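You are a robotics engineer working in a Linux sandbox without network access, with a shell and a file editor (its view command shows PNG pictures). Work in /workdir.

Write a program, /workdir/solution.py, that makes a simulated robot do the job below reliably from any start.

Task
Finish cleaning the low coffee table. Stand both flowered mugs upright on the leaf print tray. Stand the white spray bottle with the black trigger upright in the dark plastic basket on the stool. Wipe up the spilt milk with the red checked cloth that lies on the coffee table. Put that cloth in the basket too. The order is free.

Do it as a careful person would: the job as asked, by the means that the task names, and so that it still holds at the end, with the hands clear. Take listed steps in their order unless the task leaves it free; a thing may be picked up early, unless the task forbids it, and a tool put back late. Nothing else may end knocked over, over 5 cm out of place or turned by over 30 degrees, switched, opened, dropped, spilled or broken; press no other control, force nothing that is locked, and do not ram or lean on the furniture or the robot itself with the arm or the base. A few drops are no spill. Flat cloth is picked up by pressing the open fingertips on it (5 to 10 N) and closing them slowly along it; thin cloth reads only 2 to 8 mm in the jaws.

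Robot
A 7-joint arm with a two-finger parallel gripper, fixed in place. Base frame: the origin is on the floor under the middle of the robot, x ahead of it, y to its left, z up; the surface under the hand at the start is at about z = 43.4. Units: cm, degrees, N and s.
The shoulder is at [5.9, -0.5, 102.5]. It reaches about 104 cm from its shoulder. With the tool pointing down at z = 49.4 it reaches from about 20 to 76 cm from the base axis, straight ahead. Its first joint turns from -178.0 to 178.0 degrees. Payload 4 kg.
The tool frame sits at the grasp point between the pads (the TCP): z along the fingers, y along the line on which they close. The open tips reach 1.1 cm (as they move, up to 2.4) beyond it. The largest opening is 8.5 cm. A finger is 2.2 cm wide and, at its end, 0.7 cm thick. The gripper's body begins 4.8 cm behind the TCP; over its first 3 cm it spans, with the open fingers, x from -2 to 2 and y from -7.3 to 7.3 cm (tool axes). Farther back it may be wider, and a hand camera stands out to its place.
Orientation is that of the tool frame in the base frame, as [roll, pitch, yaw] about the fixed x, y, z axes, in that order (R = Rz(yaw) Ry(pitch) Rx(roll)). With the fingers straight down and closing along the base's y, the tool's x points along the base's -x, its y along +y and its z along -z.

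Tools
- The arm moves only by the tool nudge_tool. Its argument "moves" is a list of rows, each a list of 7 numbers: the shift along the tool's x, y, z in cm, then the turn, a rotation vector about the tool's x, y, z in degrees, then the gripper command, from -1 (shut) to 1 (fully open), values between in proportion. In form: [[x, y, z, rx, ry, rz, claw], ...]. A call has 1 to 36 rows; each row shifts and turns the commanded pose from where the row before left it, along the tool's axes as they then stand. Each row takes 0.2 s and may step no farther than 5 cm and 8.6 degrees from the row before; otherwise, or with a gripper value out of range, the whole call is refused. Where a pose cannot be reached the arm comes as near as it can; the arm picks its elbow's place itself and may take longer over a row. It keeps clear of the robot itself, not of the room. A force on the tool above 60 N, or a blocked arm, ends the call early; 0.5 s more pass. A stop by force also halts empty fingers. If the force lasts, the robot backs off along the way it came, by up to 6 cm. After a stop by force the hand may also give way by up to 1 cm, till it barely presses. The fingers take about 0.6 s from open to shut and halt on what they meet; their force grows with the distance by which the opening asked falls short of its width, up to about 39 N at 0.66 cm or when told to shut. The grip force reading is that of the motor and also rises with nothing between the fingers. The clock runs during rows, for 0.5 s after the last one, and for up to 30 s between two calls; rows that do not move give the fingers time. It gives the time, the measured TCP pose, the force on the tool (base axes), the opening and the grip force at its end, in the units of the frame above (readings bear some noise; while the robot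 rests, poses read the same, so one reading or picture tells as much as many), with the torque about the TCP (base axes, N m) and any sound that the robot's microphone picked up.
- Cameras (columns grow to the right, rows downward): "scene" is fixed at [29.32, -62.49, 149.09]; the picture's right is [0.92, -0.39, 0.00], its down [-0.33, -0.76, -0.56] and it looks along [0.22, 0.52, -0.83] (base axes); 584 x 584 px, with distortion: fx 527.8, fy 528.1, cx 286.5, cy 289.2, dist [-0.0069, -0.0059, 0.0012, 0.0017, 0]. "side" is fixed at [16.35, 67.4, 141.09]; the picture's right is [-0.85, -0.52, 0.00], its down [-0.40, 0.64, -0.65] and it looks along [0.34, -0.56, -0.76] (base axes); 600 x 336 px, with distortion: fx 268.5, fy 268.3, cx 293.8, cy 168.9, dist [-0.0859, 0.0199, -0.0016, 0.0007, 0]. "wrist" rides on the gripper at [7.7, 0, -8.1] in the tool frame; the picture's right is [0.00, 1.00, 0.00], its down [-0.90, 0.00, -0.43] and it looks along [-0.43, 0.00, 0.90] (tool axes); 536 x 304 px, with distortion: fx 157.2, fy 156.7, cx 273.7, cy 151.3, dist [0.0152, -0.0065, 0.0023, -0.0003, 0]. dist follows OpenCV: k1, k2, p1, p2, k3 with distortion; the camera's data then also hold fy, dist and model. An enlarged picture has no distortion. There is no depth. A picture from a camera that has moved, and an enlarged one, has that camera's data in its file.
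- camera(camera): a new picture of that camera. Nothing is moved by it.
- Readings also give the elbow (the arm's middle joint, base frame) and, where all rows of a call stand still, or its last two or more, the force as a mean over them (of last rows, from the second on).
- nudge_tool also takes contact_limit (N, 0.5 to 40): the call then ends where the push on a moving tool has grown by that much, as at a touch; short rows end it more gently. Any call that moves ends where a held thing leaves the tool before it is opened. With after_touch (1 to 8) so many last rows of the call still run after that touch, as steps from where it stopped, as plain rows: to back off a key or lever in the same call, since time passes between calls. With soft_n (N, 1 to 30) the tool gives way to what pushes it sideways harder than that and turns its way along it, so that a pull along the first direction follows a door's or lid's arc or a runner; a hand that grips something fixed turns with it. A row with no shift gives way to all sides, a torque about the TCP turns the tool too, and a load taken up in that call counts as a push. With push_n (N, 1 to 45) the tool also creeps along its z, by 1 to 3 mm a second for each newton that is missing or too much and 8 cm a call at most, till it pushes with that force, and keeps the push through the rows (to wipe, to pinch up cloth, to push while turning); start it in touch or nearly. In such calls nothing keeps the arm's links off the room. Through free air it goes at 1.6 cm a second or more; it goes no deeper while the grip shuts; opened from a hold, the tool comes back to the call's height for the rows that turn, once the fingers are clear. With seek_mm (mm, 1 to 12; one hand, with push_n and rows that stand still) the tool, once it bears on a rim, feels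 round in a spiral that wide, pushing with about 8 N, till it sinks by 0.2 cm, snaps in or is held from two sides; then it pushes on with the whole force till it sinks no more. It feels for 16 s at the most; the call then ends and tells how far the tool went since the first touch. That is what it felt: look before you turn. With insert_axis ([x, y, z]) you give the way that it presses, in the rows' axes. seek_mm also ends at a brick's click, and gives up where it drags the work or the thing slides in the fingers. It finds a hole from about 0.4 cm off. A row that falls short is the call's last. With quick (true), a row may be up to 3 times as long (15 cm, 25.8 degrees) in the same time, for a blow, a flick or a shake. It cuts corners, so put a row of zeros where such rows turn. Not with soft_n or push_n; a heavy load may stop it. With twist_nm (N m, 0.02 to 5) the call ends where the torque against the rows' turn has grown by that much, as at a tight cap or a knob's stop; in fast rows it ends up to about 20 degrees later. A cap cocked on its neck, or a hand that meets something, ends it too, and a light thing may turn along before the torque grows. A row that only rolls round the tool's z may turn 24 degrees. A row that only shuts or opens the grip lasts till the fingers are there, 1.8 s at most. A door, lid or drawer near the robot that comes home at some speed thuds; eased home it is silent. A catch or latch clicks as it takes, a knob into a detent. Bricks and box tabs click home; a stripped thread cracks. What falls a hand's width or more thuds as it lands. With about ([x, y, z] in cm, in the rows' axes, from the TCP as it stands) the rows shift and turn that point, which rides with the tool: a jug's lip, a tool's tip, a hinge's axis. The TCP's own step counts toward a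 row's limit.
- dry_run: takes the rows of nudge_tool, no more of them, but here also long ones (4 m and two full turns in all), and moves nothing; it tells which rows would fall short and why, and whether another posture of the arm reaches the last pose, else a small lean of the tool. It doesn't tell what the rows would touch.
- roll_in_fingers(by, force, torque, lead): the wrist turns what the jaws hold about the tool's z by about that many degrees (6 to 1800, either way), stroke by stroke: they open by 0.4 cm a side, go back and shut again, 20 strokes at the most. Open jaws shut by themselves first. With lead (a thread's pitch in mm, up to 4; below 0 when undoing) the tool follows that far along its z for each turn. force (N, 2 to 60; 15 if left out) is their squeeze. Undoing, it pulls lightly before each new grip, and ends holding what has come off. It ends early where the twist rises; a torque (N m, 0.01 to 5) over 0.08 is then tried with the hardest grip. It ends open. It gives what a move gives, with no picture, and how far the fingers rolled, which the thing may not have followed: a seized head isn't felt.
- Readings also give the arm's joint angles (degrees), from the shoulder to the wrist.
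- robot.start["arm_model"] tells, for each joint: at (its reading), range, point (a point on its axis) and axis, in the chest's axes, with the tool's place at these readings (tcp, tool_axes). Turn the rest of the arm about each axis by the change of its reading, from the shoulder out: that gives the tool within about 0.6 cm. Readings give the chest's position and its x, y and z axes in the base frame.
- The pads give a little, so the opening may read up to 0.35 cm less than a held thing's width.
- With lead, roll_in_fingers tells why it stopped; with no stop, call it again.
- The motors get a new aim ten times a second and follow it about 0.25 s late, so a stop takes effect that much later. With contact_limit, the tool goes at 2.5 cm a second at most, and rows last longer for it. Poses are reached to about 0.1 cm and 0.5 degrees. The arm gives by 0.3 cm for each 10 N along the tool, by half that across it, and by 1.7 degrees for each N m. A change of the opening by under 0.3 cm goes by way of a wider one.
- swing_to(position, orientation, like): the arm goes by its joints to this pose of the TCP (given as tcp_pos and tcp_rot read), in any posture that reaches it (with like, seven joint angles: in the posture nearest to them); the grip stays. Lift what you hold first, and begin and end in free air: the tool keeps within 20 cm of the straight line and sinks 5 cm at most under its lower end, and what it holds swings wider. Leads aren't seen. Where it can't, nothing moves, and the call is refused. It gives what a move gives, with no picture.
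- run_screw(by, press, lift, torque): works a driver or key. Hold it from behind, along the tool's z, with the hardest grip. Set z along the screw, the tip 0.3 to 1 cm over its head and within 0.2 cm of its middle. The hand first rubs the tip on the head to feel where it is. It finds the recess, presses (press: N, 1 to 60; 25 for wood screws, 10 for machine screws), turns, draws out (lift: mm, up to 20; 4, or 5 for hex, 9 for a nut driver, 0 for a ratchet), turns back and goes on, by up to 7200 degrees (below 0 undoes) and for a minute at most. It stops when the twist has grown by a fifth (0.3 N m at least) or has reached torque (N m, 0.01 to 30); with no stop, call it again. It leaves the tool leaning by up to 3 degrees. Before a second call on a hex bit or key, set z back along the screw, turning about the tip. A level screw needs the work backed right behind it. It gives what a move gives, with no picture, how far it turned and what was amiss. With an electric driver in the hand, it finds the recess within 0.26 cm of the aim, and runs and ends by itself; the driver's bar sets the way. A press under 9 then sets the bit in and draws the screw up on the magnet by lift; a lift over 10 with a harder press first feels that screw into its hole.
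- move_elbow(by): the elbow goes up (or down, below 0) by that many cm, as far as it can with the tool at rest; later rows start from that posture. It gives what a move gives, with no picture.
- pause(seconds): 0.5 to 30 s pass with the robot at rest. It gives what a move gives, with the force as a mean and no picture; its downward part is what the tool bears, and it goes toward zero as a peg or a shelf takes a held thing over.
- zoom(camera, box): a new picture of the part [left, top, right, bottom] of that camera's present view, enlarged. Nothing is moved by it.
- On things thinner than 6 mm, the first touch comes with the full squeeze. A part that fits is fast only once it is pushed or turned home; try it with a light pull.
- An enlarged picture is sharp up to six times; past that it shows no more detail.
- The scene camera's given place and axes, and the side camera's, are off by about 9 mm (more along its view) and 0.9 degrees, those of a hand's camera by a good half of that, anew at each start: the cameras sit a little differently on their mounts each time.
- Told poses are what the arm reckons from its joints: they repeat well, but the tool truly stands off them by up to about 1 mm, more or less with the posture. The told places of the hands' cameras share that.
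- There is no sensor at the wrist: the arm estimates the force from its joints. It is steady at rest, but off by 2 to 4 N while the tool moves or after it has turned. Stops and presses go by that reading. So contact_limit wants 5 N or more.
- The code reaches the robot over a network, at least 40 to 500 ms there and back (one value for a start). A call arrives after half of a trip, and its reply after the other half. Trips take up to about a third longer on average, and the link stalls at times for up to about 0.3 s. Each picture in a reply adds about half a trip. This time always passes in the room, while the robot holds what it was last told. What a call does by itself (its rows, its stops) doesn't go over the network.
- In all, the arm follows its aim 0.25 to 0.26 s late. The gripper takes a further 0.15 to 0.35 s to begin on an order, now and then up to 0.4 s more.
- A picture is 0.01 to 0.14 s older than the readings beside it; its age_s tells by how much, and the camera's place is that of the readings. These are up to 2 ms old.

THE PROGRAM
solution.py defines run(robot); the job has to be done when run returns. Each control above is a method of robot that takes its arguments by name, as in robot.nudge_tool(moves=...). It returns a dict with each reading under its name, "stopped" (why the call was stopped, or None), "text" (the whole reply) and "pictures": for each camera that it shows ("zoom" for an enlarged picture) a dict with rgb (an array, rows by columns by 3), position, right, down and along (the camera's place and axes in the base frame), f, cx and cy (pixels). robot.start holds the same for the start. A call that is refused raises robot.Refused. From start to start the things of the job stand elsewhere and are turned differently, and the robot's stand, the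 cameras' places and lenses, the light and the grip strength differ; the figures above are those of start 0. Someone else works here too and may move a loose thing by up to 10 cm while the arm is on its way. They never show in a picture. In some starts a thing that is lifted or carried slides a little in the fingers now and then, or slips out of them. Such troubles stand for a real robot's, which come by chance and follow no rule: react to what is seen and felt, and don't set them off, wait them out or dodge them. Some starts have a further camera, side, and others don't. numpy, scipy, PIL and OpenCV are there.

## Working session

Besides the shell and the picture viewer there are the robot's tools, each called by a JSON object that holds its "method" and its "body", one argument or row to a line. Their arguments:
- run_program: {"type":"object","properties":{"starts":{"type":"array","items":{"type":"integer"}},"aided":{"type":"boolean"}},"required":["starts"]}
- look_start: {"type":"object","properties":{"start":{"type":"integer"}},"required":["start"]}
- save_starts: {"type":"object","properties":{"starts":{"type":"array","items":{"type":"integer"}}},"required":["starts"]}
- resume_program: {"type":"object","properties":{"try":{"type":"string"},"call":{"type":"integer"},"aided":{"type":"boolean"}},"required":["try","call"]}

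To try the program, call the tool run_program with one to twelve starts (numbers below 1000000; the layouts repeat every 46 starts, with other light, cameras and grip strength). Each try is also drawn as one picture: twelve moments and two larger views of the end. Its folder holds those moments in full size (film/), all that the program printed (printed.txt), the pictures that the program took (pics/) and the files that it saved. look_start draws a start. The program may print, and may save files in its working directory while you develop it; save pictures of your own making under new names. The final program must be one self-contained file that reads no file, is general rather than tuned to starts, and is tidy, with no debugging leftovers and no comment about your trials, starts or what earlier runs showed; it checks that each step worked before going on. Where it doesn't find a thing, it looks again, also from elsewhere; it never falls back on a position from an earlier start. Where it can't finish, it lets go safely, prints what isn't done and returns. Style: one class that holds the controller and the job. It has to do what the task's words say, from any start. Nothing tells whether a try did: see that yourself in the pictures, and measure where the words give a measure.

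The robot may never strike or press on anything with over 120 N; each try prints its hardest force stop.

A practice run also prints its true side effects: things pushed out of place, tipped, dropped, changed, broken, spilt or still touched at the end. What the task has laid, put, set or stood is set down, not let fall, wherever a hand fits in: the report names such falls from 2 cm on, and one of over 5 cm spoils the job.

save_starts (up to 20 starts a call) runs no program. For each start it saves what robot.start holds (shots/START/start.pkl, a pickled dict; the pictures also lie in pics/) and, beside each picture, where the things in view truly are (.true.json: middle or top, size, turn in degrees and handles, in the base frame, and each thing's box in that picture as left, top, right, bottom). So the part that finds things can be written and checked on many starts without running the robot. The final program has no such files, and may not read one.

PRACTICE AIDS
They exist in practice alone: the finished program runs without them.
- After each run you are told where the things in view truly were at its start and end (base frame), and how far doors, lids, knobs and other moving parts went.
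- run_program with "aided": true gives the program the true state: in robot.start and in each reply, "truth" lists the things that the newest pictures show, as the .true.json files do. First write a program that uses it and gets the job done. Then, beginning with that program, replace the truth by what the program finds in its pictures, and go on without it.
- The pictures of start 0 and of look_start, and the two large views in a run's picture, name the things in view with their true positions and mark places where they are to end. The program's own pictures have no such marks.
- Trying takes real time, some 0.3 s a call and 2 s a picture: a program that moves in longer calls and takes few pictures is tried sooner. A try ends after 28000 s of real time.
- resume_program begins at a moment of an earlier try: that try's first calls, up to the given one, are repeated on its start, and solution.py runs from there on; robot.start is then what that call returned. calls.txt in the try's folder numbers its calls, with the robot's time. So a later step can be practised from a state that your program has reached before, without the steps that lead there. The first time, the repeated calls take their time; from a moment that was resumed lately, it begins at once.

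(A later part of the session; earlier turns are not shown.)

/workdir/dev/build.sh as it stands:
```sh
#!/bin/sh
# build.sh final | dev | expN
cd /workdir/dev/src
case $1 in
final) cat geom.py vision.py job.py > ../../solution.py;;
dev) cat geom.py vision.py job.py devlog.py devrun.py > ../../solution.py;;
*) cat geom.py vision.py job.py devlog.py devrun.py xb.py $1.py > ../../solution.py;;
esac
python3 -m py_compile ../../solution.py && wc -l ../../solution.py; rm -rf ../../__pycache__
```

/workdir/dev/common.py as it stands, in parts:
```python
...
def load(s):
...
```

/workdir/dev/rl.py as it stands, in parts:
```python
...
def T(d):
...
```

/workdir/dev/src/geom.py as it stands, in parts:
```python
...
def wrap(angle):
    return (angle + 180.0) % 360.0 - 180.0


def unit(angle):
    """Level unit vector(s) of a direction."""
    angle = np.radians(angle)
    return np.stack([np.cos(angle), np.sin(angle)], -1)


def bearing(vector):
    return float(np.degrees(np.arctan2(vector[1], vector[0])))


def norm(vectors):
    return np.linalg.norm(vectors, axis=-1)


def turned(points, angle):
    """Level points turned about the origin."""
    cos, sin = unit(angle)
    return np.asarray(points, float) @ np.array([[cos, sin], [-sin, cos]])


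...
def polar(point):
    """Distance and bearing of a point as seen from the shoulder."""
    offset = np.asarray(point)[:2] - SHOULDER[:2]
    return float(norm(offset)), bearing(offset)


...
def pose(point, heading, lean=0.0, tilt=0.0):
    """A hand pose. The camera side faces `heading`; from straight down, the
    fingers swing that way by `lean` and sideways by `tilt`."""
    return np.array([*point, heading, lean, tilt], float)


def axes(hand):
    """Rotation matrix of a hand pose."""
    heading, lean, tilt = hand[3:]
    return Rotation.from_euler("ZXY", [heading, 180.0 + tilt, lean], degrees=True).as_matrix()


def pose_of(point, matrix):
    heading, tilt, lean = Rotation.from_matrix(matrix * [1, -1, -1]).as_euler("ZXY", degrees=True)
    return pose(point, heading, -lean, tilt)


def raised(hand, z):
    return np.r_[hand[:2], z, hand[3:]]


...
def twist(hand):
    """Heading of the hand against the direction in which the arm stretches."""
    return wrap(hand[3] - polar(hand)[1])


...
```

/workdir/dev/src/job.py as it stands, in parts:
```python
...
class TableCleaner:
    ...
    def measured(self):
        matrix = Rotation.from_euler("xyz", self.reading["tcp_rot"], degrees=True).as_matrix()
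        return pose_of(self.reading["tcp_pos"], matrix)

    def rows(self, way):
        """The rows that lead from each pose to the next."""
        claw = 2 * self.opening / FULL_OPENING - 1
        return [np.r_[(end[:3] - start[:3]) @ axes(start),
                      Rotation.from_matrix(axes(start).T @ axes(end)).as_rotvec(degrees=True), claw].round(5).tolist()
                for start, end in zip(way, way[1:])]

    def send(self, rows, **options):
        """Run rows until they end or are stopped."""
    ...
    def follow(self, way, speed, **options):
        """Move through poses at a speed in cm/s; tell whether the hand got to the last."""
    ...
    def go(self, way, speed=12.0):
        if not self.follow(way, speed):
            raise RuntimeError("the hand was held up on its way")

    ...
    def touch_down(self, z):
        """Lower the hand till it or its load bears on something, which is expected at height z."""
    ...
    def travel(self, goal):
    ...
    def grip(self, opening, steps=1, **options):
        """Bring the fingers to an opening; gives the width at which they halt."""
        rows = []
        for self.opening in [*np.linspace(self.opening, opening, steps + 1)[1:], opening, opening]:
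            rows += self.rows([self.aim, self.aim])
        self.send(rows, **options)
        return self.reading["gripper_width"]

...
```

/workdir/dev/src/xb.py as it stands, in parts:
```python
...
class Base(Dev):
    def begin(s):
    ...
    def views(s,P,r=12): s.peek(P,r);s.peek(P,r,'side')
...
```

```bash
cd /workdir/dev; cat > m9.py <<'E'
exec(open('rl.py').read())
import json
for s in (0,20,23,3,24):
    J={}
    for f in glob.glob(f'../shots/{s}/pics/*.true.json'):
        j=json.load(open(f));j=j if isinstance(j,list) else j['things']
        for t in j: J[t['name'],round(t.get('centre',t.get('top'))[0])]=t
    J=list(J.values());cl=[t for t in J if t['name']=='checked cloth'][0];oc=np.array(cl['own_corners'])[:,:2];c0=np.array(cl['centre'][:2])
    u=oc[0]+oc[1]-oc[2]-oc[3];u/=norm(u);v=turned(u,90)
    print(s,'c0',c0,'u',round(bearing(u)),[(t.kind,np.round([(t.xy-c0)@u,(t.xy-c0)@v],1).tolist(),round(wrap(t.yaw-bearing(u)))) for t in T(dict(truth=J))])
E
python3 m9.py; cat zz.py; python3 - <<'E'
import cv2,numpy as np
ims=[cv2.resize(cv2.imread(f'/workdir/shots/{s}/pics/000_wrist.png'),(536,304)) for s in (0,20,23)]
cv2.imwrite('/workdir/dev/a.png',np.uint8(255*(np.hstack(ims)/255)**.7))
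E
```

```text
0 c0 [57.4 -4.4] u 177 [('mug', [16.0, -50.0], 61), ('tray', [-7.7, -45.8], -102), ('mug', [-0.9, -17.0], 101), ('bottle', [-19.4, -3.8], -87), ('basket', [-6.1, 38.6], -6), ('cloth', [0.0, 0.0], -177)]
20 c0 [57.  -4.9] u 178 [('mug', [1.2, -61.7], 49), ('tray', [-15.9, -36.9], 92), ('mug', [9.2, -14.5], -147), ('bottle', [-19.8, -7.0], -88), ('basket', [-1.9, 36.7], 94), ('cloth', [0.0, 0.0], -178)]
23 c0 [62.2 10.5] u 175 [('mug', [12.8, -36.1], 55), ('tray', [-6.0, -36.8], 96), ('mug', [15.6, -15.2], 113), ('bottle', [-14.5, 4.4], -85), ('basket', [-7.5, 35.7], 70), ('cloth', [0.0, 0.0], -175)]
3 c0 [ 30.1 -43.5] u 133 [('mug', [21.0, -56.0], 17), ('tray', [-16.2, -54.8], -5), ('mug', [3.3, -15.3], -175), ('bottle', [-19.6, -9.5], -88), ('basket', [-3.7, 35.0], -1), ('cloth', [0.0, 0.0], -133)]
24 c0 [62.  10.1] u 178 [('mug', [3.8, -29.9], -55), ('tray', [-15.5, -27.8], 99), ('mug', [10.8, -15.6], 22), ('bottle', [-23.1, 4.3], -88), ('basket', [-9.1, 32.5], -85), ('cloth', [0.0, 0.0], -178)]
# zz.py RUN starts cam sel w cols [crop]
import sys
exec(open('rl.py').read())
r=int(sys.argv[1]);ims=[]
for s in map(int,sys.argv[2].split(',')):
    d=pickle.load(open(f'/workdir/runs/{r:03d}_start{s}/data.pkl','rb'))
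    for cam in sys.argv[3].split(','):
        L=[x for x in d if x['cam']==cam and x['n'] and (cam=='wrist' or 'peek' in x['tag'])]
        for k in eval(sys.argv[4]):
            if not -len(L)<=k<len(L): ims.append(np.zeros((50,100,3)));continue
            im=L[k]['pic']['rgb']
            if len(sys.argv)>7 and cam=='wrist': im=eval('im['+sys.argv[7]+']')
            w=int(sys.argv[5]);im=np.uint8(255*(im/255.)**.7);k_=w/max(im.shape[:2]);im=cv2.resize(im,None,fx=k_,fy=k_,interpolation=cv2.INTER_AREA if k_<1 else cv2.INTER_CUBIC)
            im=np.pad(im,((0,0),(0,w-im.shape[1]),(0,0)));cv2.putText(im,f"{s}:{L[k]['n']}",(3,14),0,.5,(255,255,0),1);ims.append(im)
sheet(ims,int(sys.argv[6]),int(sys.argv[5]))
```

View /workdir/dev/a.png

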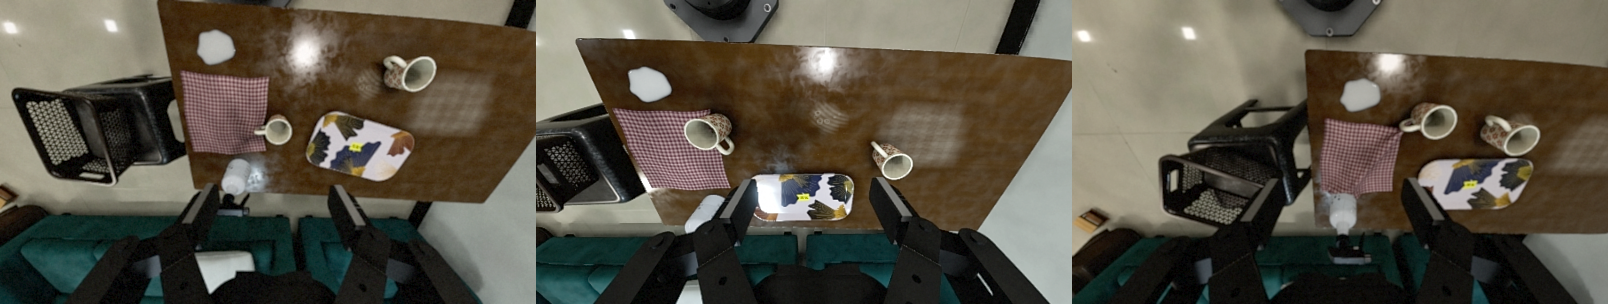

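```bash
cd /workdir/dev; cat > src/exp19.py <<'E'
O=[]
class Exp(Base):
    def st(s,tag):
        for cam in ('scene','side','wrist'):
            if cam not in s.cams: continue
            J=[t for t in s.robot.camera(camera=cam)['truth'] if t['name']=='flowered mug' and norm(np.array(t['centre'][:2])-s.mugs[1].xy)>4]
            if J: break
        t=J[0];c=np.array(t['centre']);tip=s.aim[:3]-[0,0,2.4]
        O.append('%s d%.0f mv%.1f z%.0f t%d w%.2f%s'%(tag,norm(c-tip),norm(c-s.prev),c[2],t.get('tilt',0),s.reading['gripper_width'],' STOP' if s.reading['stopped'] else ''));s.prev=c
        return norm(c-tip),c
    def quick(s,steps):
        s.send([[*(np.array(d,float)@axes(s.aim)).tolist(),0,0,0,-1] for d in steps],quick=True);s.aim=s.measured()
    def work(s):
        s.begin();m=s.m;lay=s.no%46;s.prev=np.r_[m.xy+1.95*unit(m.yaw),47.7]
        F=lambda a,b:a*s.u+b*s.v
        snag=s.c0+F(*{0:(-2,-11.3),20:(8.5,-11),23:(13.3,-10)}[lay]);d=F(*{0:(.35,.94),20:(-.3,.95),23:(-.6,.8)}[lay])
        L=[12,9,15,7][s.var];P=snag+L*d;s.opening=7
        h=min((pose([*P,44.9],bearing(d)+k) for k in(0,180)),key=lambda h:abs(twist(h)))
        s.travel(raised(h,58));s.go([raised(h,48.4)],10);s.touch_down(44.9);s.grip(0,14,push_n=8);s.aim=s.measured()
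        at=lambda k,z=47:np.r_[P+k*d,z,h[3:]]
        s.follow([at(0),at(2)],5);R,c=s.st('taut')
        back=min(L-3.5,10)
        s.follow([at(2-back)],6);s.quick([np.r_[14.9*d,0],np.r_[max(back+7-14.9,0)*d,0]]);r,c=s.st('jerk')
        s.follow([s.aim+np.r_[4*turned(d,30),0,0,0,0]],5);r,c=s.st('drag')
        s.views(c,14)
        if r<R+3 and s.reading['gripper_width']>0.08:
            e=unit(bearing(s.aim[:2]-c[:2]))
            for k in range(2):
                s.follow([np.r_[c[:2]+8*e,s.aim[2],h[3:]],np.r_[c[:2]+8*e,49,h[3:]]],6)
                s.quick([(0,0,14.9),(0,0,L)]);r,c=s.st('snatch')
                if c[2]<48.5: break
                s.follow([np.r_[c[:2],56+L,h[3:]],np.r_[c[:2]+3*e,52+L,h[3:]]],5)
            else:
                s.follow([raised(s.aim,66+L)],6)
                for a in (5,9,14.9):
                    s.quick([(0,0,k*a) for k in(1,-1,1,-1,1,-1)]);r,c=s.st('bounce%d'%a)
                    if c[2]<48.5: break
            s.views(c,14)
        print(s.no,L,'|'.join(O))
E
sh build.sh exp19
```

```text
1575 ../../solution.py
```

{"method": "run_program", "body": {
  "starts": [0,46,92,138,20,66,112,23,69],
  "aided": true
}}

```text
start 0: the program ran to its end; ended at 82 s after 33 calls; force stops 0; side effects: mug tipped; cloth is still touched; picture: runs/039_start0/film.png
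truly, at the start (base frame, cm): flowered mug middle [43.1, 44.7, 47.7], turned -122.0 degrees; leaf print tray top [67.6, 40.9, 43.7], turned 75.0 degrees; flowered mug middle [59.5, 10.6, 47.7], turned -82.0 degrees; spray bottle middle [77.0, -1.7, 52.0], turned -90.0 degrees; plastic basket top [61.4, -43.3, 45.3], turned 81.0 degrees; checked cloth middle [57.4, -4.4, 43.7], its own corners [[44.9, 9.5, 43.5], [43.6, -16.2, 43.5], [69.6, -17.7, 43.5], [69.0, 8.3, 43.5]], 98% lying open; plastic basket middle [61.4, -43.3, 50.7], turned 81.0 degrees; black spray nozzle middle [77.0, 4.2, 64.0], turned to 90.0 degrees (shut 0.0, open 90.0); spray head middle [77.0, -0.9, 54.6], turned -90.0 degrees; black spray trigger middle [77.0, 3.1, 60.6], turned to -0.0 degrees (shut 0.0, open 22.0)
truly, at the end (base frame, cm): flowered mug middle [43.1, 44.7, 47.7], turned -122.0 degrees; leaf print tray top [67.6, 40.9, 43.7], turned 75.0 degrees; flowered mug middle [50.5, -19.3, 59.2], turned 92.0 degrees; spray bottle middle [77.0, -1.7, 52.0], turned -90.0 degrees; plastic basket top [61.4, -43.3, 45.3], turned 81.0 degrees; checked cloth middle [50.2, -23.6, 68.8], its own corners [[52.6, -22.9, 61.1], [45.0, -25.3, 63.7], [44.5, -24.9, 60.8], [56.6, -26.2, 59.1]], 12% lying open; plastic basket middle [61.4, -43.3, 50.7], turned 81.0 degrees; spray head middle [77.0, -0.9, 54.6], turned -90.0 degrees; black spray nozzle middle [77.0, 4.2, 64.0], turned to 90.0 degrees (shut 0.0, open 90.0); black spray trigger middle [77.0, 3.1, 60.6], turned to -0.0 degrees (shut 0.0, open 22.0)
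truly, parts that move: black spray nozzle turns from 0 (shut) to 90 (open) degrees: 90 at the start, 90 to 90 on the way, 90 at the end; black spray trigger turns from 0 (shut) to 22 (open) degrees: -0 at the start, -0 to -0 on the way, -0 at the end
0 12 taut d17 mv1.1 z48 t0 w0.29|jerk d15 mv8.9 z48 t0 w0.29|drag d17 mv1.5 z48 t1 w0.29|snatch d15 mv14.5 z58 t102 w0.32|snatch d16 mv9.8 z58 t103 w0.29|bounce5 d16 mv1.7 z60 t94 w0.32|bounce9 d17 mv0.6 z59 t95 w0.29|bounce14 d17 mv0.1 z59 t96 w0.29

start 46: the program ran to its end; ended at 71 s after 34 calls; force stops 0; side effects: mug tipped; cloth is still touched; picture: runs/039_start46/film.png
truly, at the start (base frame, cm): flowered mug middle [43.1, 44.7, 47.7], turned -122.0 degrees; leaf print tray top [67.6, 40.9, 43.7], turned 75.0 degrees; flowered mug middle [59.5, 10.6, 47.7], turned -82.0 degrees; spray bottle middle [77.0, -1.7, 52.0], turned -90.0 degrees; plastic basket top [61.4, -43.3, 45.3], turned 81.0 degrees; checked cloth middle [57.4, -4.4, 43.7], its own corners [[44.9, 9.5, 43.5], [43.6, -16.2, 43.5], [69.6, -17.7, 43.5], [69.0, 8.3, 43.5]], 98% lying open; plastic basket middle [61.4, -43.3, 50.7], turned 81.0 degrees; black spray nozzle middle [77.0, 4.2, 64.0], turned to 90.0 degrees (shut 0.0, open 90.0); spray head middle [77.0, -0.9, 54.6], turned -90.0 degrees; black spray trigger middle [77.0, 3.1, 60.6], turned to -0.0 degrees (shut 0.0, open 22.0)
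truly, at the end (base frame, cm): flowered mug middle [43.1, 44.7, 47.7], turned -122.0 degrees; leaf print tray top [67.6, 40.9, 43.7], turned 75.0 degrees; flowered mug middle [51.5, -10.2, 60.9], turned 67.0 degrees; spray bottle middle [77.0, -1.7, 52.0], turned -90.0 degrees; plastic basket top [61.4, -43.3, 45.3], turned 81.0 degrees; checked cloth middle [50.4, -14.7, 66.1], its own corners [[49.3, -14.7, 60.8], [48.4, -18.9, 58.1], [49.1, -14.7, 55.5], [55.7, -16.6, 59.7]], 12% lying open; plastic basket middle [61.4, -43.3, 50.7], turned 81.0 degrees; spray head middle [77.0, -0.9, 54.6], turned -90.0 degrees; black spray nozzle middle [77.0, 4.2, 64.0], turned to 90.0 degrees (shut 0.0, open 90.0); black spray trigger middle [77.0, 3.1, 60.6], turned to -0.0 degrees (shut 0.0, open 22.0)
truly, parts that move: black spray nozzle turns from 0 (shut) to 90 (open) degrees: 90 at the start, 90 to 90 on the way, 90 at the end; black spray trigger turns from 0 (shut) to 22 (open) degrees: -0 at the start, -0 to -0 on the way, -0 at the end
46 9 taut d13 mv1.5 z48 t0 w0.19|jerk d12 mv10.8 z48 t0 w0.19|drag d14 mv1.9 z48 t1 w0.19|snatch d12 mv12.2 z59 t97 w0.19|snatch d12 mv3.8 z59 t95 w0.19|bounce5 d12 mv1.8 z61 t94 w0.19|bounce9 d12 mv0.4 z61 t96 w0.19|bounce14 d12 mv0.3 z61 t96 w0.19

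start 92: the program ran to its end; ended at 70 s after 33 calls; force stops 0; side effects: mug tipped; cloth is still touched; picture: runs/039_start92/film.png
truly, at the start (base frame, cm): flowered mug middle [43.1, 44.7, 47.7], turned -122.0 degrees; leaf print tray top [67.6, 40.9, 43.7], turned 75.0 degrees; flowered mug middle [59.5, 10.5, 47.7], turned -82.0 degrees; spray bottle middle [77.0, -1.7, 52.0], turned -90.0 degrees; plastic basket top [61.4, -43.3, 45.3], turned 81.0 degrees; checked cloth middle [57.4, -4.5, 43.7], its own corners [[44.9, 9.5, 43.5], [43.6, -16.2, 43.5], [69.6, -17.7, 43.5], [69.0, 8.2, 43.5]], 98% lying open; plastic basket middle [61.4, -43.3, 50.7], turned 81.0 degrees
truly, at the end (base frame, cm): flowered mug middle [43.1, 44.7, 47.7], turned -122.0 degrees; leaf print tray top [67.6, 40.9, 43.7], turned 75.0 degrees; flowered mug middle [51.2, -2.5, 60.5], turned 97.0 degrees; spray bottle middle [77.0, -1.7, 52.0], turned -90.0 degrees; plastic basket top [61.4, -43.3, 45.3], turned 81.0 degrees; checked cloth middle [52.1, -6.0, 71.7], its own corners [[49.9, -5.9, 63.7], [51.2, -10.5, 69.8], [47.5, -10.4, 65.1], [59.4, -6.3, 60.3]], 13% lying open; plastic basket middle [61.4, -43.3, 50.7], turned 81.0 degrees; spray head middle [77.0, -0.9, 54.6], turned -90.0 degrees; black spray nozzle middle [77.0, 4.2, 64.0], turned to 90.0 degrees (shut 0.0, open 90.0); black spray trigger middle [77.0, 3.1, 60.6], turned to -0.0 degrees (shut 0.0, open 22.0)
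truly, parts that move: black spray trigger turns from 0 (shut) to 22 (open) degrees: -0 at the start, -0 to -0 on the way, -0 at the end; black spray nozzle turns from 0 (shut) to 90 (open) degrees: 90 at the start, 90 to 90 on the way, 90 at the end
92 15 taut d20 mv0.9 z48 t0 w0.21|jerk d20 mv7.0 z48 t0 w0.21|drag d20 mv3.4 z48 t0 w0.21|snatch d19 mv11.6 z59 t92 w0.21|snatch d19 mv2.3 z59 t99 w0.21|bounce5 d18 mv2.0 z60 t95 w0.21|bounce9 d18 mv0.4 z60 t96 w0.21|bounce14 d18 mv0.4 z60 t97 w0.21

start 138: the program ran to its end; ended at 75 s after 33 calls; force stops 0; side effects: mug tipped; cloth is still touched; picture: runs/039_start138/film.png
truly, at the start (base frame, cm): flowered mug middle [43.1, 44.7, 47.7], turned -122.0 degrees; leaf print tray top [67.6, 40.9, 43.7], turned 75.0 degrees; flowered mug middle [59.5, 10.5, 47.7], turned -82.0 degrees; spray bottle middle [77.0, -1.7, 52.0], turned -90.0 degrees; checked cloth middle [57.4, -4.5, 43.7], its own corners [[44.9, 9.5, 43.5], [43.6, -16.2, 43.5], [69.6, -17.7, 43.5], [69.0, 8.2, 43.5]], 98% lying open; plastic basket middle [61.4, -43.3, 50.7], turned 81.0 degrees; black spray nozzle middle [77.0, 4.2, 64.0], turned to 90.0 degrees (shut 0.0, open 90.0); black spray trigger middle [77.0, 3.1, 60.6], turned to -0.0 degrees (shut 0.0, open 22.0); spray head middle [77.0, -0.9, 54.6], turned -90.0 degrees
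truly, at the end (base frame, cm): flowered mug middle [43.1, 44.7, 47.7], turned -122.0 degrees; leaf print tray top [67.6, 40.9, 43.7], turned 75.0 degrees; flowered mug middle [53.5, -16.0, 60.7], turned 25.0 degrees; spray bottle middle [77.0, -1.7, 52.0], turned -90.0 degrees; checked cloth middle [52.3, -20.1, 64.2], its own corners [[47.5, -14.7, 60.7], [53.5, -25.2, 54.7], [57.9, -19.8, 54.4], [50.3, -20.2, 58.8]], 14% lying open; plastic basket middle [61.4, -43.3, 50.7], turned 81.0 degrees; spray head middle [77.0, -0.9, 54.6], turned -90.0 degrees; black spray nozzle middle [77.0, 4.2, 64.0], turned to 90.0 degrees (shut 0.0, open 90.0); black spray trigger middle [77.0, 3.1, 60.6], turned to -0.0 degrees (shut 0.0, open 22.0)
truly, parts that move: black spray nozzle turns from 0 (shut) to 90 (open) degrees: 90 at the start, 90 to 90 on the way, 90 at the end; black spray trigger turns from 0 (shut) to 22 (open) degrees: -0 at the start, -0 to -0 on the way, -0 at the end
138 7 taut d12 mv0.9 z48 t0 w0.20|jerk d11 mv13.1 z48 t0 w0.20|drag d13 mv1.7 z48 t0 w0.20|snatch d10 mv12.7 z59 t104 w0.20|snatch d10 mv6.0 z59 t101 w0.20|bounce5 d10 mv2.5 z61 t94 w0.20|bounce9 d11 mv0.5 z61 t98 w0.20|bounce14 d10 mv0.5 z61 t98 w0.20

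start 20: the program ran to its end; ended at 74 s after 33 calls; force stops 0; side effects: mug tipped; cloth is still touched; picture: runs/039_start20/film.png
truly, at the start (base frame, cm): flowered mug middle [56.2, 55.4, 47.7], turned -133.0 degrees; leaf print tray top [74.0, 31.5, 43.7], turned -90.0 degrees; flowered mug middle [49.9, 10.9, 47.7], turned 31.0 degrees; spray bottle middle [77.0, 1.5, 52.0], turned -90.0 degrees; plastic basket top [57.8, -41.6, 45.3], turned -178.0 degrees; checked cloth middle [57.0, -4.9, 43.5], its own corners [[43.9, 8.7, 43.8], [43.3, -17.3, 43.5], [69.5, -18.1, 43.5], [69.9, 8.0, 43.5]], 100% lying open; plastic basket middle [57.8, -41.6, 50.7], turned -178.0 degrees
truly, at the end (base frame, cm): flowered mug middle [56.2, 55.4, 47.7], turned -133.0 degrees; leaf print tray top [74.0, 31.5, 43.7], turned -90.0 degrees; flowered mug middle [57.1, -16.4, 58.3], turned 17.0 degrees; spray bottle middle [77.0, 1.5, 52.0], turned -90.0 degrees; plastic basket top [57.8, -41.6, 45.3], turned -178.0 degrees; checked cloth middle [57.2, -19.3, 68.5], its own corners [[51.5, -19.9, 61.4], [58.8, -24.5, 65.9], [56.0, -24.0, 59.6], [57.4, -12.5, 57.6]], 15% lying open; plastic basket middle [57.8, -41.6, 50.7], turned -178.0 degrees; spray head middle [77.0, 2.3, 54.6], turned -90.0 degrees; black spray nozzle middle [77.0, 7.4, 64.0], turned to 90.0 degrees (shut 0.0, open 90.0); black spray trigger middle [77.0, 6.3, 60.6], turned to -0.0 degrees (shut 0.0, open 22.0)
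truly, parts that move: black spray trigger turns from 0 (shut) to 22 (open) degrees: -0 at the start, -0 to -0 on the way, -0 at the end; black spray nozzle turns from 0 (shut) to 90 (open) degrees: 90 at the start, 90 to 90 on the way, 90 at the end
20 12 taut d18 mv0.1 z48 t0 w0.18|jerk d13 mv13.5 z46 t87 w0.18|drag d14 mv1.6 z46 t87 w0.18|snatch d17 mv13.0 z57 t143 w0.18|snatch d17 mv5.7 z57 t136 w0.18|bounce5 d17 mv2.2 z59 t134 w0.18|bounce9 d18 mv0.7 z58 t131 w0.18|bounce14 d18 mv0.4 z58 t133 w0.18

start 66: the program ran to its end; ended at 78 s after 32 calls; force stops 0; side effects: mug tipped; cloth is still touched; picture: runs/039_start66/film.png
truly, at the start (base frame, cm): flowered mug middle [56.2, 55.4, 47.7], turned -133.0 degrees; leaf print tray top [74.0, 31.5, 43.7], turned -90.0 degrees; flowered mug middle [49.9, 10.9, 47.7], turned 31.0 degrees; spray bottle middle [77.0, 1.5, 52.0], turned -90.0 degrees; plastic basket top [57.8, -41.6, 45.3], turned -178.0 degrees; checked cloth middle [57.0, -4.9, 43.5], its own corners [[43.9, 8.7, 43.8], [43.3, -17.3, 43.5], [69.5, -18.0, 43.5], [69.9, 8.0, 43.5]], 100% lying open; plastic basket middle [57.8, -41.6, 50.7], turned -178.0 degrees
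truly, at the end (base frame, cm): flowered mug middle [56.2, 55.4, 47.7], turned -133.0 degrees; leaf print tray top [74.0, 31.5, 43.7], turned -90.0 degrees; flowered mug middle [58.8, -21.5, 59.7], turned 11.0 degrees; spray bottle middle [77.0, 1.5, 52.0], turned -90.0 degrees; plastic basket top [57.8, -41.6, 45.3], turned -178.0 degrees; checked cloth middle [58.9, -25.8, 65.5], its own corners [[53.7, -25.7, 62.9], [55.8, -26.6, 60.7], [57.8, -29.8, 54.5], [61.1, -24.0, 55.5]], 14% lying open; plastic basket middle [57.8, -41.6, 50.7], turned -178.0 degrees; spray head middle [77.0, 2.3, 54.6], turned -90.0 degrees; black spray nozzle middle [77.0, 7.4, 64.0], turned to 90.0 degrees (shut 0.0, open 90.0); black spray trigger middle [77.0, 6.3, 60.6], turned to -0.0 degrees (shut 0.0, open 22.0)
truly, parts that move: black spray trigger turns from 0 (shut) to 22 (open) degrees: -0 at the start, -0 to -0 on the way, -0 at the end; black spray nozzle turns from 0 (shut) to 90 (open) degrees: 90 at the start, 90 to 90 on the way, 90 at the end
66 9 taut d14 mv1.8 z48 t0 w0.26|jerk d8 mv16.5 z46 t80 w0.26|drag d9 mv1.6 z46 t80 w0.26|snatch d12 mv13.5 z59 t130 w0.26|snatch d12 mv7.9 z58 t142 w0.26|bounce5 d13 mv2.2 z60 t135 w0.26|bounce9 d11 mv0.9 z60 t135 w0.26|bounce14 d13 mv0.7 z60 t132 w0.26

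start 112: the program ran to its end; ended at 64 s after 32 calls; force stops 0; side effects: mug tipped; cloth is still touched; picture: runs/039_start112/film.png
truly, at the start (base frame, cm): flowered mug middle [56.2, 55.4, 47.7], turned -133.0 degrees; leaf print tray top [74.0, 31.5, 43.7], turned -90.0 degrees; flowered mug middle [49.9, 10.9, 47.7], turned 31.0 degrees; spray bottle middle [77.0, 1.5, 52.0], turned -90.0 degrees; plastic basket top [57.8, -41.6, 45.3], turned -178.0 degrees; checked cloth middle [57.0, -4.9, 43.5], its own corners [[43.9, 8.7, 43.8], [43.3, -17.3, 43.5], [69.5, -18.0, 43.5], [69.9, 8.0, 43.5]], 100% lying open; plastic basket middle [57.8, -41.6, 50.7], turned -178.0 degrees; spray head middle [77.0, 2.3, 54.6], turned -90.0 degrees; black spray nozzle middle [77.0, 7.4, 64.0], turned to 90.0 degrees (shut 0.0, open 90.0); black spray trigger middle [77.0, 6.3, 60.6], turned to -0.0 degrees (shut 0.0, open 22.0)
truly, at the end (base frame, cm): flowered mug middle [56.2, 55.4, 47.7], turned -133.0 degrees; leaf print tray top [74.0, 31.5, 43.7], turned -90.0 degrees; flowered mug middle [59.9, -13.5, 58.9], turned 20.0 degrees; spray bottle middle [77.0, 1.5, 52.0], turned -90.0 degrees; plastic basket top [57.9, -41.8, 45.3], turned -179.0 degrees; checked cloth middle [60.1, -16.8, 71.5], its own corners [[56.4, -18.6, 61.8], [60.3, -17.6, 71.4], [56.8, -22.0, 65.8], [62.2, -11.9, 60.0]], 13% lying open; plastic basket middle [57.9, -41.8, 50.7], turned -179.0 degrees; spray head middle [77.0, 2.3, 54.6], turned -90.0 degrees; black spray nozzle middle [77.0, 7.4, 64.0], turned to 90.0 degrees (shut 0.0, open 90.0); black spray trigger middle [77.0, 6.3, 60.6], turned to -0.0 degrees (shut 0.0, open 22.0)
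truly, parts that move: black spray nozzle turns from 0 (shut) to 90 (open) degrees: 90 at the start, 90 to 90 on the way, 90 at the end; black spray trigger turns from 0 (shut) to 22 (open) degrees: -0 at the start, -0 to -0 on the way, -0 at the end
112 15 taut d20 mv1.7 z48 t0 w0.29|jerk d15 mv12.8 z46 t87 w0.29|drag d16 mv1.8 z46 t87 w0.29|snatch d20 mv11.9 z58 t124 w0.29|snatch d19 mv8.4 z57 t139 w0.29|bounce5 d20 mv2.1 z59 t134 w0.29|bounce9 d20 mv0.8 z59 t131 w0.29|bounce14 d20 mv0.7 z59 t134 w0.29

start 23: the program ran to its end; ended at 73 s after 34 calls; force stops 3, the hardest at 71 N; side effects: mug tipped; spray nozzle was changed; cloth is still touched; picture: runs/039_start23/film.png
truly, at the start (base frame, cm): flowered mug middle [51.1, 46.0, 47.7], turned -130.0 degrees; leaf print tray top [71.1, 46.7, 43.7], turned -89.0 degrees; flowered mug middle [48.5, 25.0, 47.7], turned -72.0 degrees; spray bottle middle [76.3, 5.0, 52.0], turned -90.0 degrees; plastic basket top [66.8, -25.7, 45.3], turned 155.0 degrees; checked cloth middle [62.2, 10.5, 44.5], its own corners [[48.6, 23.2, 46.2], [48.7, 0.3, 43.5], [74.3, -2.4, 43.5], [74.0, 21.8, 43.5]], 87% lying open; plastic basket middle [66.8, -25.7, 50.7], turned 155.0 degrees; black spray nozzle middle [76.3, 10.9, 64.0], turned to 90.0 degrees (shut 0.0, open 90.0); spray head middle [76.3, 5.8, 54.6], turned -90.0 degrees; black spray trigger middle [76.3, 9.8, 60.6], turned to -0.0 degrees (shut 0.0, open 22.0)
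truly, at the end (base frame, cm): flowered mug middle [51.1, 46.0, 47.7], turned -130.0 degrees; leaf print tray top [71.1, 46.7, 43.7], turned -89.0 degrees; flowered mug middle [58.4, 10.6, 57.4], turned -61.0 degrees; spray bottle middle [62.5, 5.5, 52.8], turned -113.0 degrees; plastic basket top [66.8, -25.7, 45.3], turned 155.0 degrees; checked cloth middle [60.9, 7.4, 64.3], its own corners [[60.0, 11.6, 59.4], [58.3, 5.7, 63.9], [63.4, 0.8, 54.2], [61.6, 9.5, 53.6]], 10% lying open; plastic basket middle [66.8, -25.7, 50.7], turned 155.0 degrees; black spray nozzle middle [68.6, 7.0, 64.7], turned to 64.0 degrees (shut 0.0, open 90.0); spray head middle [63.7, 5.4, 55.2], turned -113.0 degrees; black spray trigger middle [67.1, 7.0, 61.4], turned to -0.0 degrees (shut 0.0, open 22.0)
truly, parts that move: black spray nozzle turns from 0 (shut) to 90 (open) degrees: 90 at the start, 64 to 90 on the way, 64 at the end; black spray trigger turns from 0 (shut) to 22 (open) degrees: -0 at the start, -0 to -0 on the way, -0 at the end
23 12 taut d16 mv1.6 z48 t13 w0.29|jerk d11 mv12.3 z48 t29 w0.29|drag d15 mv0.0 z48 t29 w0.29|snatch d15 mv13.2 z60 t67 w0.29|snatch d15 mv13.5 z73 t89 w0.29|bounce5 d16 mv12.3 z60 t90 w0.29|bounce9 d16 mv2.9 z58 t87 w0.29 STOP|bounce14 d16 mv0.5 z57 t89 w0.29

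start 69: the program ran to its end; ended at 61 s after 32 calls; force stops 0; side effects: mug tipped; picture: runs/039_start69/film.png
truly, at the start (base frame, cm): flowered mug middle [51.1, 46.0, 47.7], turned -130.0 degrees; leaf print tray top [71.1, 46.7, 43.7], turned -89.0 degrees; flowered mug middle [48.5, 25.0, 47.7], turned -72.0 degrees; spray bottle middle [76.3, 5.0, 52.0], turned -90.0 degrees; plastic basket top [66.8, -25.7, 45.3], turned 155.0 degrees; checked cloth middle [62.2, 10.5, 44.5], its own corners [[48.6, 23.2, 46.2], [48.7, 0.3, 43.5], [74.3, -2.4, 43.5], [74.0, 21.8, 43.5]], 87% lying open; plastic basket middle [66.8, -25.7, 50.7], turned 155.0 degrees; black spray nozzle middle [76.3, 10.9, 64.0], turned to 90.0 degrees (shut 0.0, open 90.0); spray head middle [76.3, 5.8, 54.6], turned -90.0 degrees; black spray trigger middle [76.3, 9.8, 60.6], turned to -0.0 degrees (shut 0.0, open 22.0)
truly, at the end (base frame, cm): flowered mug middle [51.1, 46.0, 47.7], turned -130.0 degrees; leaf print tray top [71.1, 46.7, 43.7], turned -89.0 degrees; flowered mug middle [37.3, -0.4, 46.9], turned -54.0 degrees; spray bottle middle [57.1, 4.1, 52.0], turned -74.0 degrees; plastic basket top [66.8, -25.7, 45.3], turned 155.0 degrees; checked cloth middle [46.1, 1.8, 45.6], its own corners [[38.1, -2.4, 48.6], [47.6, 1.0, 43.5], [59.3, -1.6, 47.7], [47.4, 4.1, 43.5]], 33% lying open; plastic basket middle [66.8, -25.7, 50.7], turned 155.0 degrees; spray head middle [56.8, 4.8, 54.6], turned -74.0 degrees; black spray nozzle middle [55.5, 9.8, 64.0], turned to 90.0 degrees (shut 0.0, open 90.0); black spray trigger middle [55.8, 8.7, 60.6], turned to -0.0 degrees (shut 0.0, open 22.0)
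truly, parts that move: black spray nozzle turns from 0 (shut) to 90 (open) degrees: 90 at the start, 90 to 90 on the way, 90 at the end; black spray trigger turns from 0 (shut) to 22 (open) degrees: -0 at the start, -0 to -0 on the way, -0 at the end
69 9 taut d13 mv2.2 z48 t21 w0.31|jerk d11 mv11.7 z48 t29 w0.31|drag d13 mv1.3 z48 t29 w0.31|snatch d12 mv12.2 z59 t78 w0.36|snatch d12 mv4.0 z59 t88 w0.36|bounce5 d12 mv2.6 z61 t84 w0.36|bounce9 d34 mv27.9 z49 t86 w0.00 STOP|bounce14 d37 mv5.7 z47 t87 w0.00
```

```bash
cd /workdir/dev; python3 - <<'E'
import pickle
st=pickle.load(open('/workdir/shots/0/start.pkl','rb'));m=st['arm_model'];print([j['range'] for j in m['joints']] if 'joints' in m else m)
E
python3 - <<'E'
s=open('/workdir/dev/src/exp19.py').read()
s=s[:s.index("    def quick")]+'''    def work(s):
        s.begin();m=s.m;lay=s.no%46;s.prev=np.r_[m.xy+1.95*unit(m.yaw),47.7]
        F=lambda a,b:a*s.u+b*s.v
        snag=s.c0+F(*{0:(-2,-11.3),20:(8.5,-11),23:(13.3,-10)}[lay]);d=F(*{0:(.35,.94),20:(0,1),23:(-.6,.8)}[lay])
        L,lean,zt=[(5,50,3.5),(5,60,4),(7,50,3),(5,40,2.5)][s.var];P=snag+L*d;s.opening=6
        a=polar(P)[1];h=pose([*P,44.9],a+(110 if lay!=23 else 100))
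        s.travel(raised(h,58));s.go([raised(h,48.4)],10);s.touch_down(44.9);s.grip(0,14,push_n=8);s.aim=s.measured()
        Q=s.c0+F(5,2) if lay!=23 else s.c0+F(11,2)
        s.follow([raised(h,47.5),np.r_[Q,47.5,h[3:]]],5);R,c=s.st('taut')
        a=bearing(c[:2]-Q)-90;r0=wrap(h[3]-a)
        def at(l,r):
            M=axes(pose([0,0,0],a,l))@Rotation.from_euler('z',-r,degrees=True).as_matrix()
            return pose_of(np.r_[Q,43.4+1.7+(zt-1.7)*l/lean]-2.4*M[:,2],M)
        def mv(A,B,n,**kw): s.send(s.rows([s.aim]+[at(*q) for q in np.linspace(A,B,n+1)[1:]]),**kw);s.aim=at(*B) if not s.reading['stopped'] else s.measured()
        mv((0,r0),(lean,r0),12);O.append('a%d j7 %d'%(a,s.reading['joint angles'][6]));s.views(np.r_[Q,47],15)
        j=s.reading['joint angles'][6];tot=abs(j)+172;r=r0
        for k in range(4):
            mv((lean,r),(lean,r-tot/4),14);r-=tot/4
            s.st('r%d M%.2f F%.0f'%(k,np.array(s.reading['moment'])@axes(s.aim)[:,2],norm(np.array(s.reading['force']))));s.views(np.r_[Q,47],15)
            if s.reading['stopped']: O.append(s.reading['stopped']);break
        s.send([[0,0,0,0,0,float(j-s.reading['joint angles'][6])/30,-1]]*30);s.aim=s.measured()
        s.follow([np.r_[Q,48,h[3:]],np.r_[Q+8*s.v,48,h[3:]]],6);r,c=s.st('drag');s.views(np.r_[Q,47],15)
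        print(s.no,L,'|'.join(O))
'''
open('/workdir/dev/src/exp20.py','w').write(s)
E
sh build.sh exp20; grep -m3 "pinch_cloth/touch\|touch_down" ../runs/039_start0/log.txt | cut -c1-200;  grep -m2 "calibrate/follow" ../runs/038_start67/log.txt | cut -c1-220
```

```text
{'at': [-13.56, 43.43, -45.2, 92.94, 34.88, 58.58, 137.44], 'range': [[-175.0, 175.0], [-126.0, 126.0], [-175.0, 175.0], [2.0, 145.0], [-175.0, 175.0], [-117.0, 117.0], [-175.0, 175.0]], 'point': [[6.0, 0.0, -12.84], [5.87, -0.52, 0.0], [19.78, -4.53, 15.28], [33.63, -7.41, 30.87], [46.52, 5.13, 20.32], [53.17, 11.26, 14.8], [53.16, 11.27, -1.95]], 'axis': [[0.0, 0.0, 1.0], [0.2345, 0.9721, 0.0], [-0.6683, 0.1612, -0.7262], [-0.3357, 0.8058, 0.4878], [-0.6287, -0.5773, 0.5211], [-0.6765, 0.7364, -0.0004], [-0.0004, 0.0001, 1.0]], 'slides': [False, False, False, False, False, False, False], 'tcp': [53.17, 11.27, -16.15], 'tool_axes': [[-1.0, -0.0002, -0.0004], [-0.0002, 1.0, -0.0001], [0.0004, -0.0001, -1.0]]}
1569 ../../solution.py
6 work/touch_down/touch_down/follow/send 20 {'contact_limit': 7} t 20.2 [55.29, -4.33, 45.15] [179.9, 0.3, 66.4] F [1.3, -0.9, -0.5] w 7.04 0.3 j [-8, 85, -6, 82, 23, 15, 52] stopped in row 16: the fo
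17 work/attempt/survey/<genexpr>/calibrate/calibrate/follow/send 27  t 32.1 [59.6, 2.82, 72.63] [180.0, -9.8, -83.5] F [0.8, -2.9, 2.3] w 8.51 0.0 j [22, 55, 22, 88, -13, 40, -82] 
19 work/attempt/survey/<genexpr>/calibrate/calibrate/follow/send 14  t 35.6 [54.16, -2.94, 72.69] [180.0, -10.2, -3.5] F [0.6, -3.7, 1.6] w 8.51 0.1 j [-8, 46, -6, 110, 17, 14, -15] 
```

```bash
cd /workdir/dev; sed -i "s/a+(110 if lay!=23 else 100)/a-(110 if lay!=23 else 100)/; s/(lean,r-tot\/4),14);r-=tot\/4/(lean,r+tot\/4),14);r+=tot\/4/; s/float(j-s.reading\['joint angles'\]\[6\])/float(s.reading['joint angles'][6]-j)/" src/exp20.py; sh build.sh exp20
```

```text
1569 ../../solution.py
```

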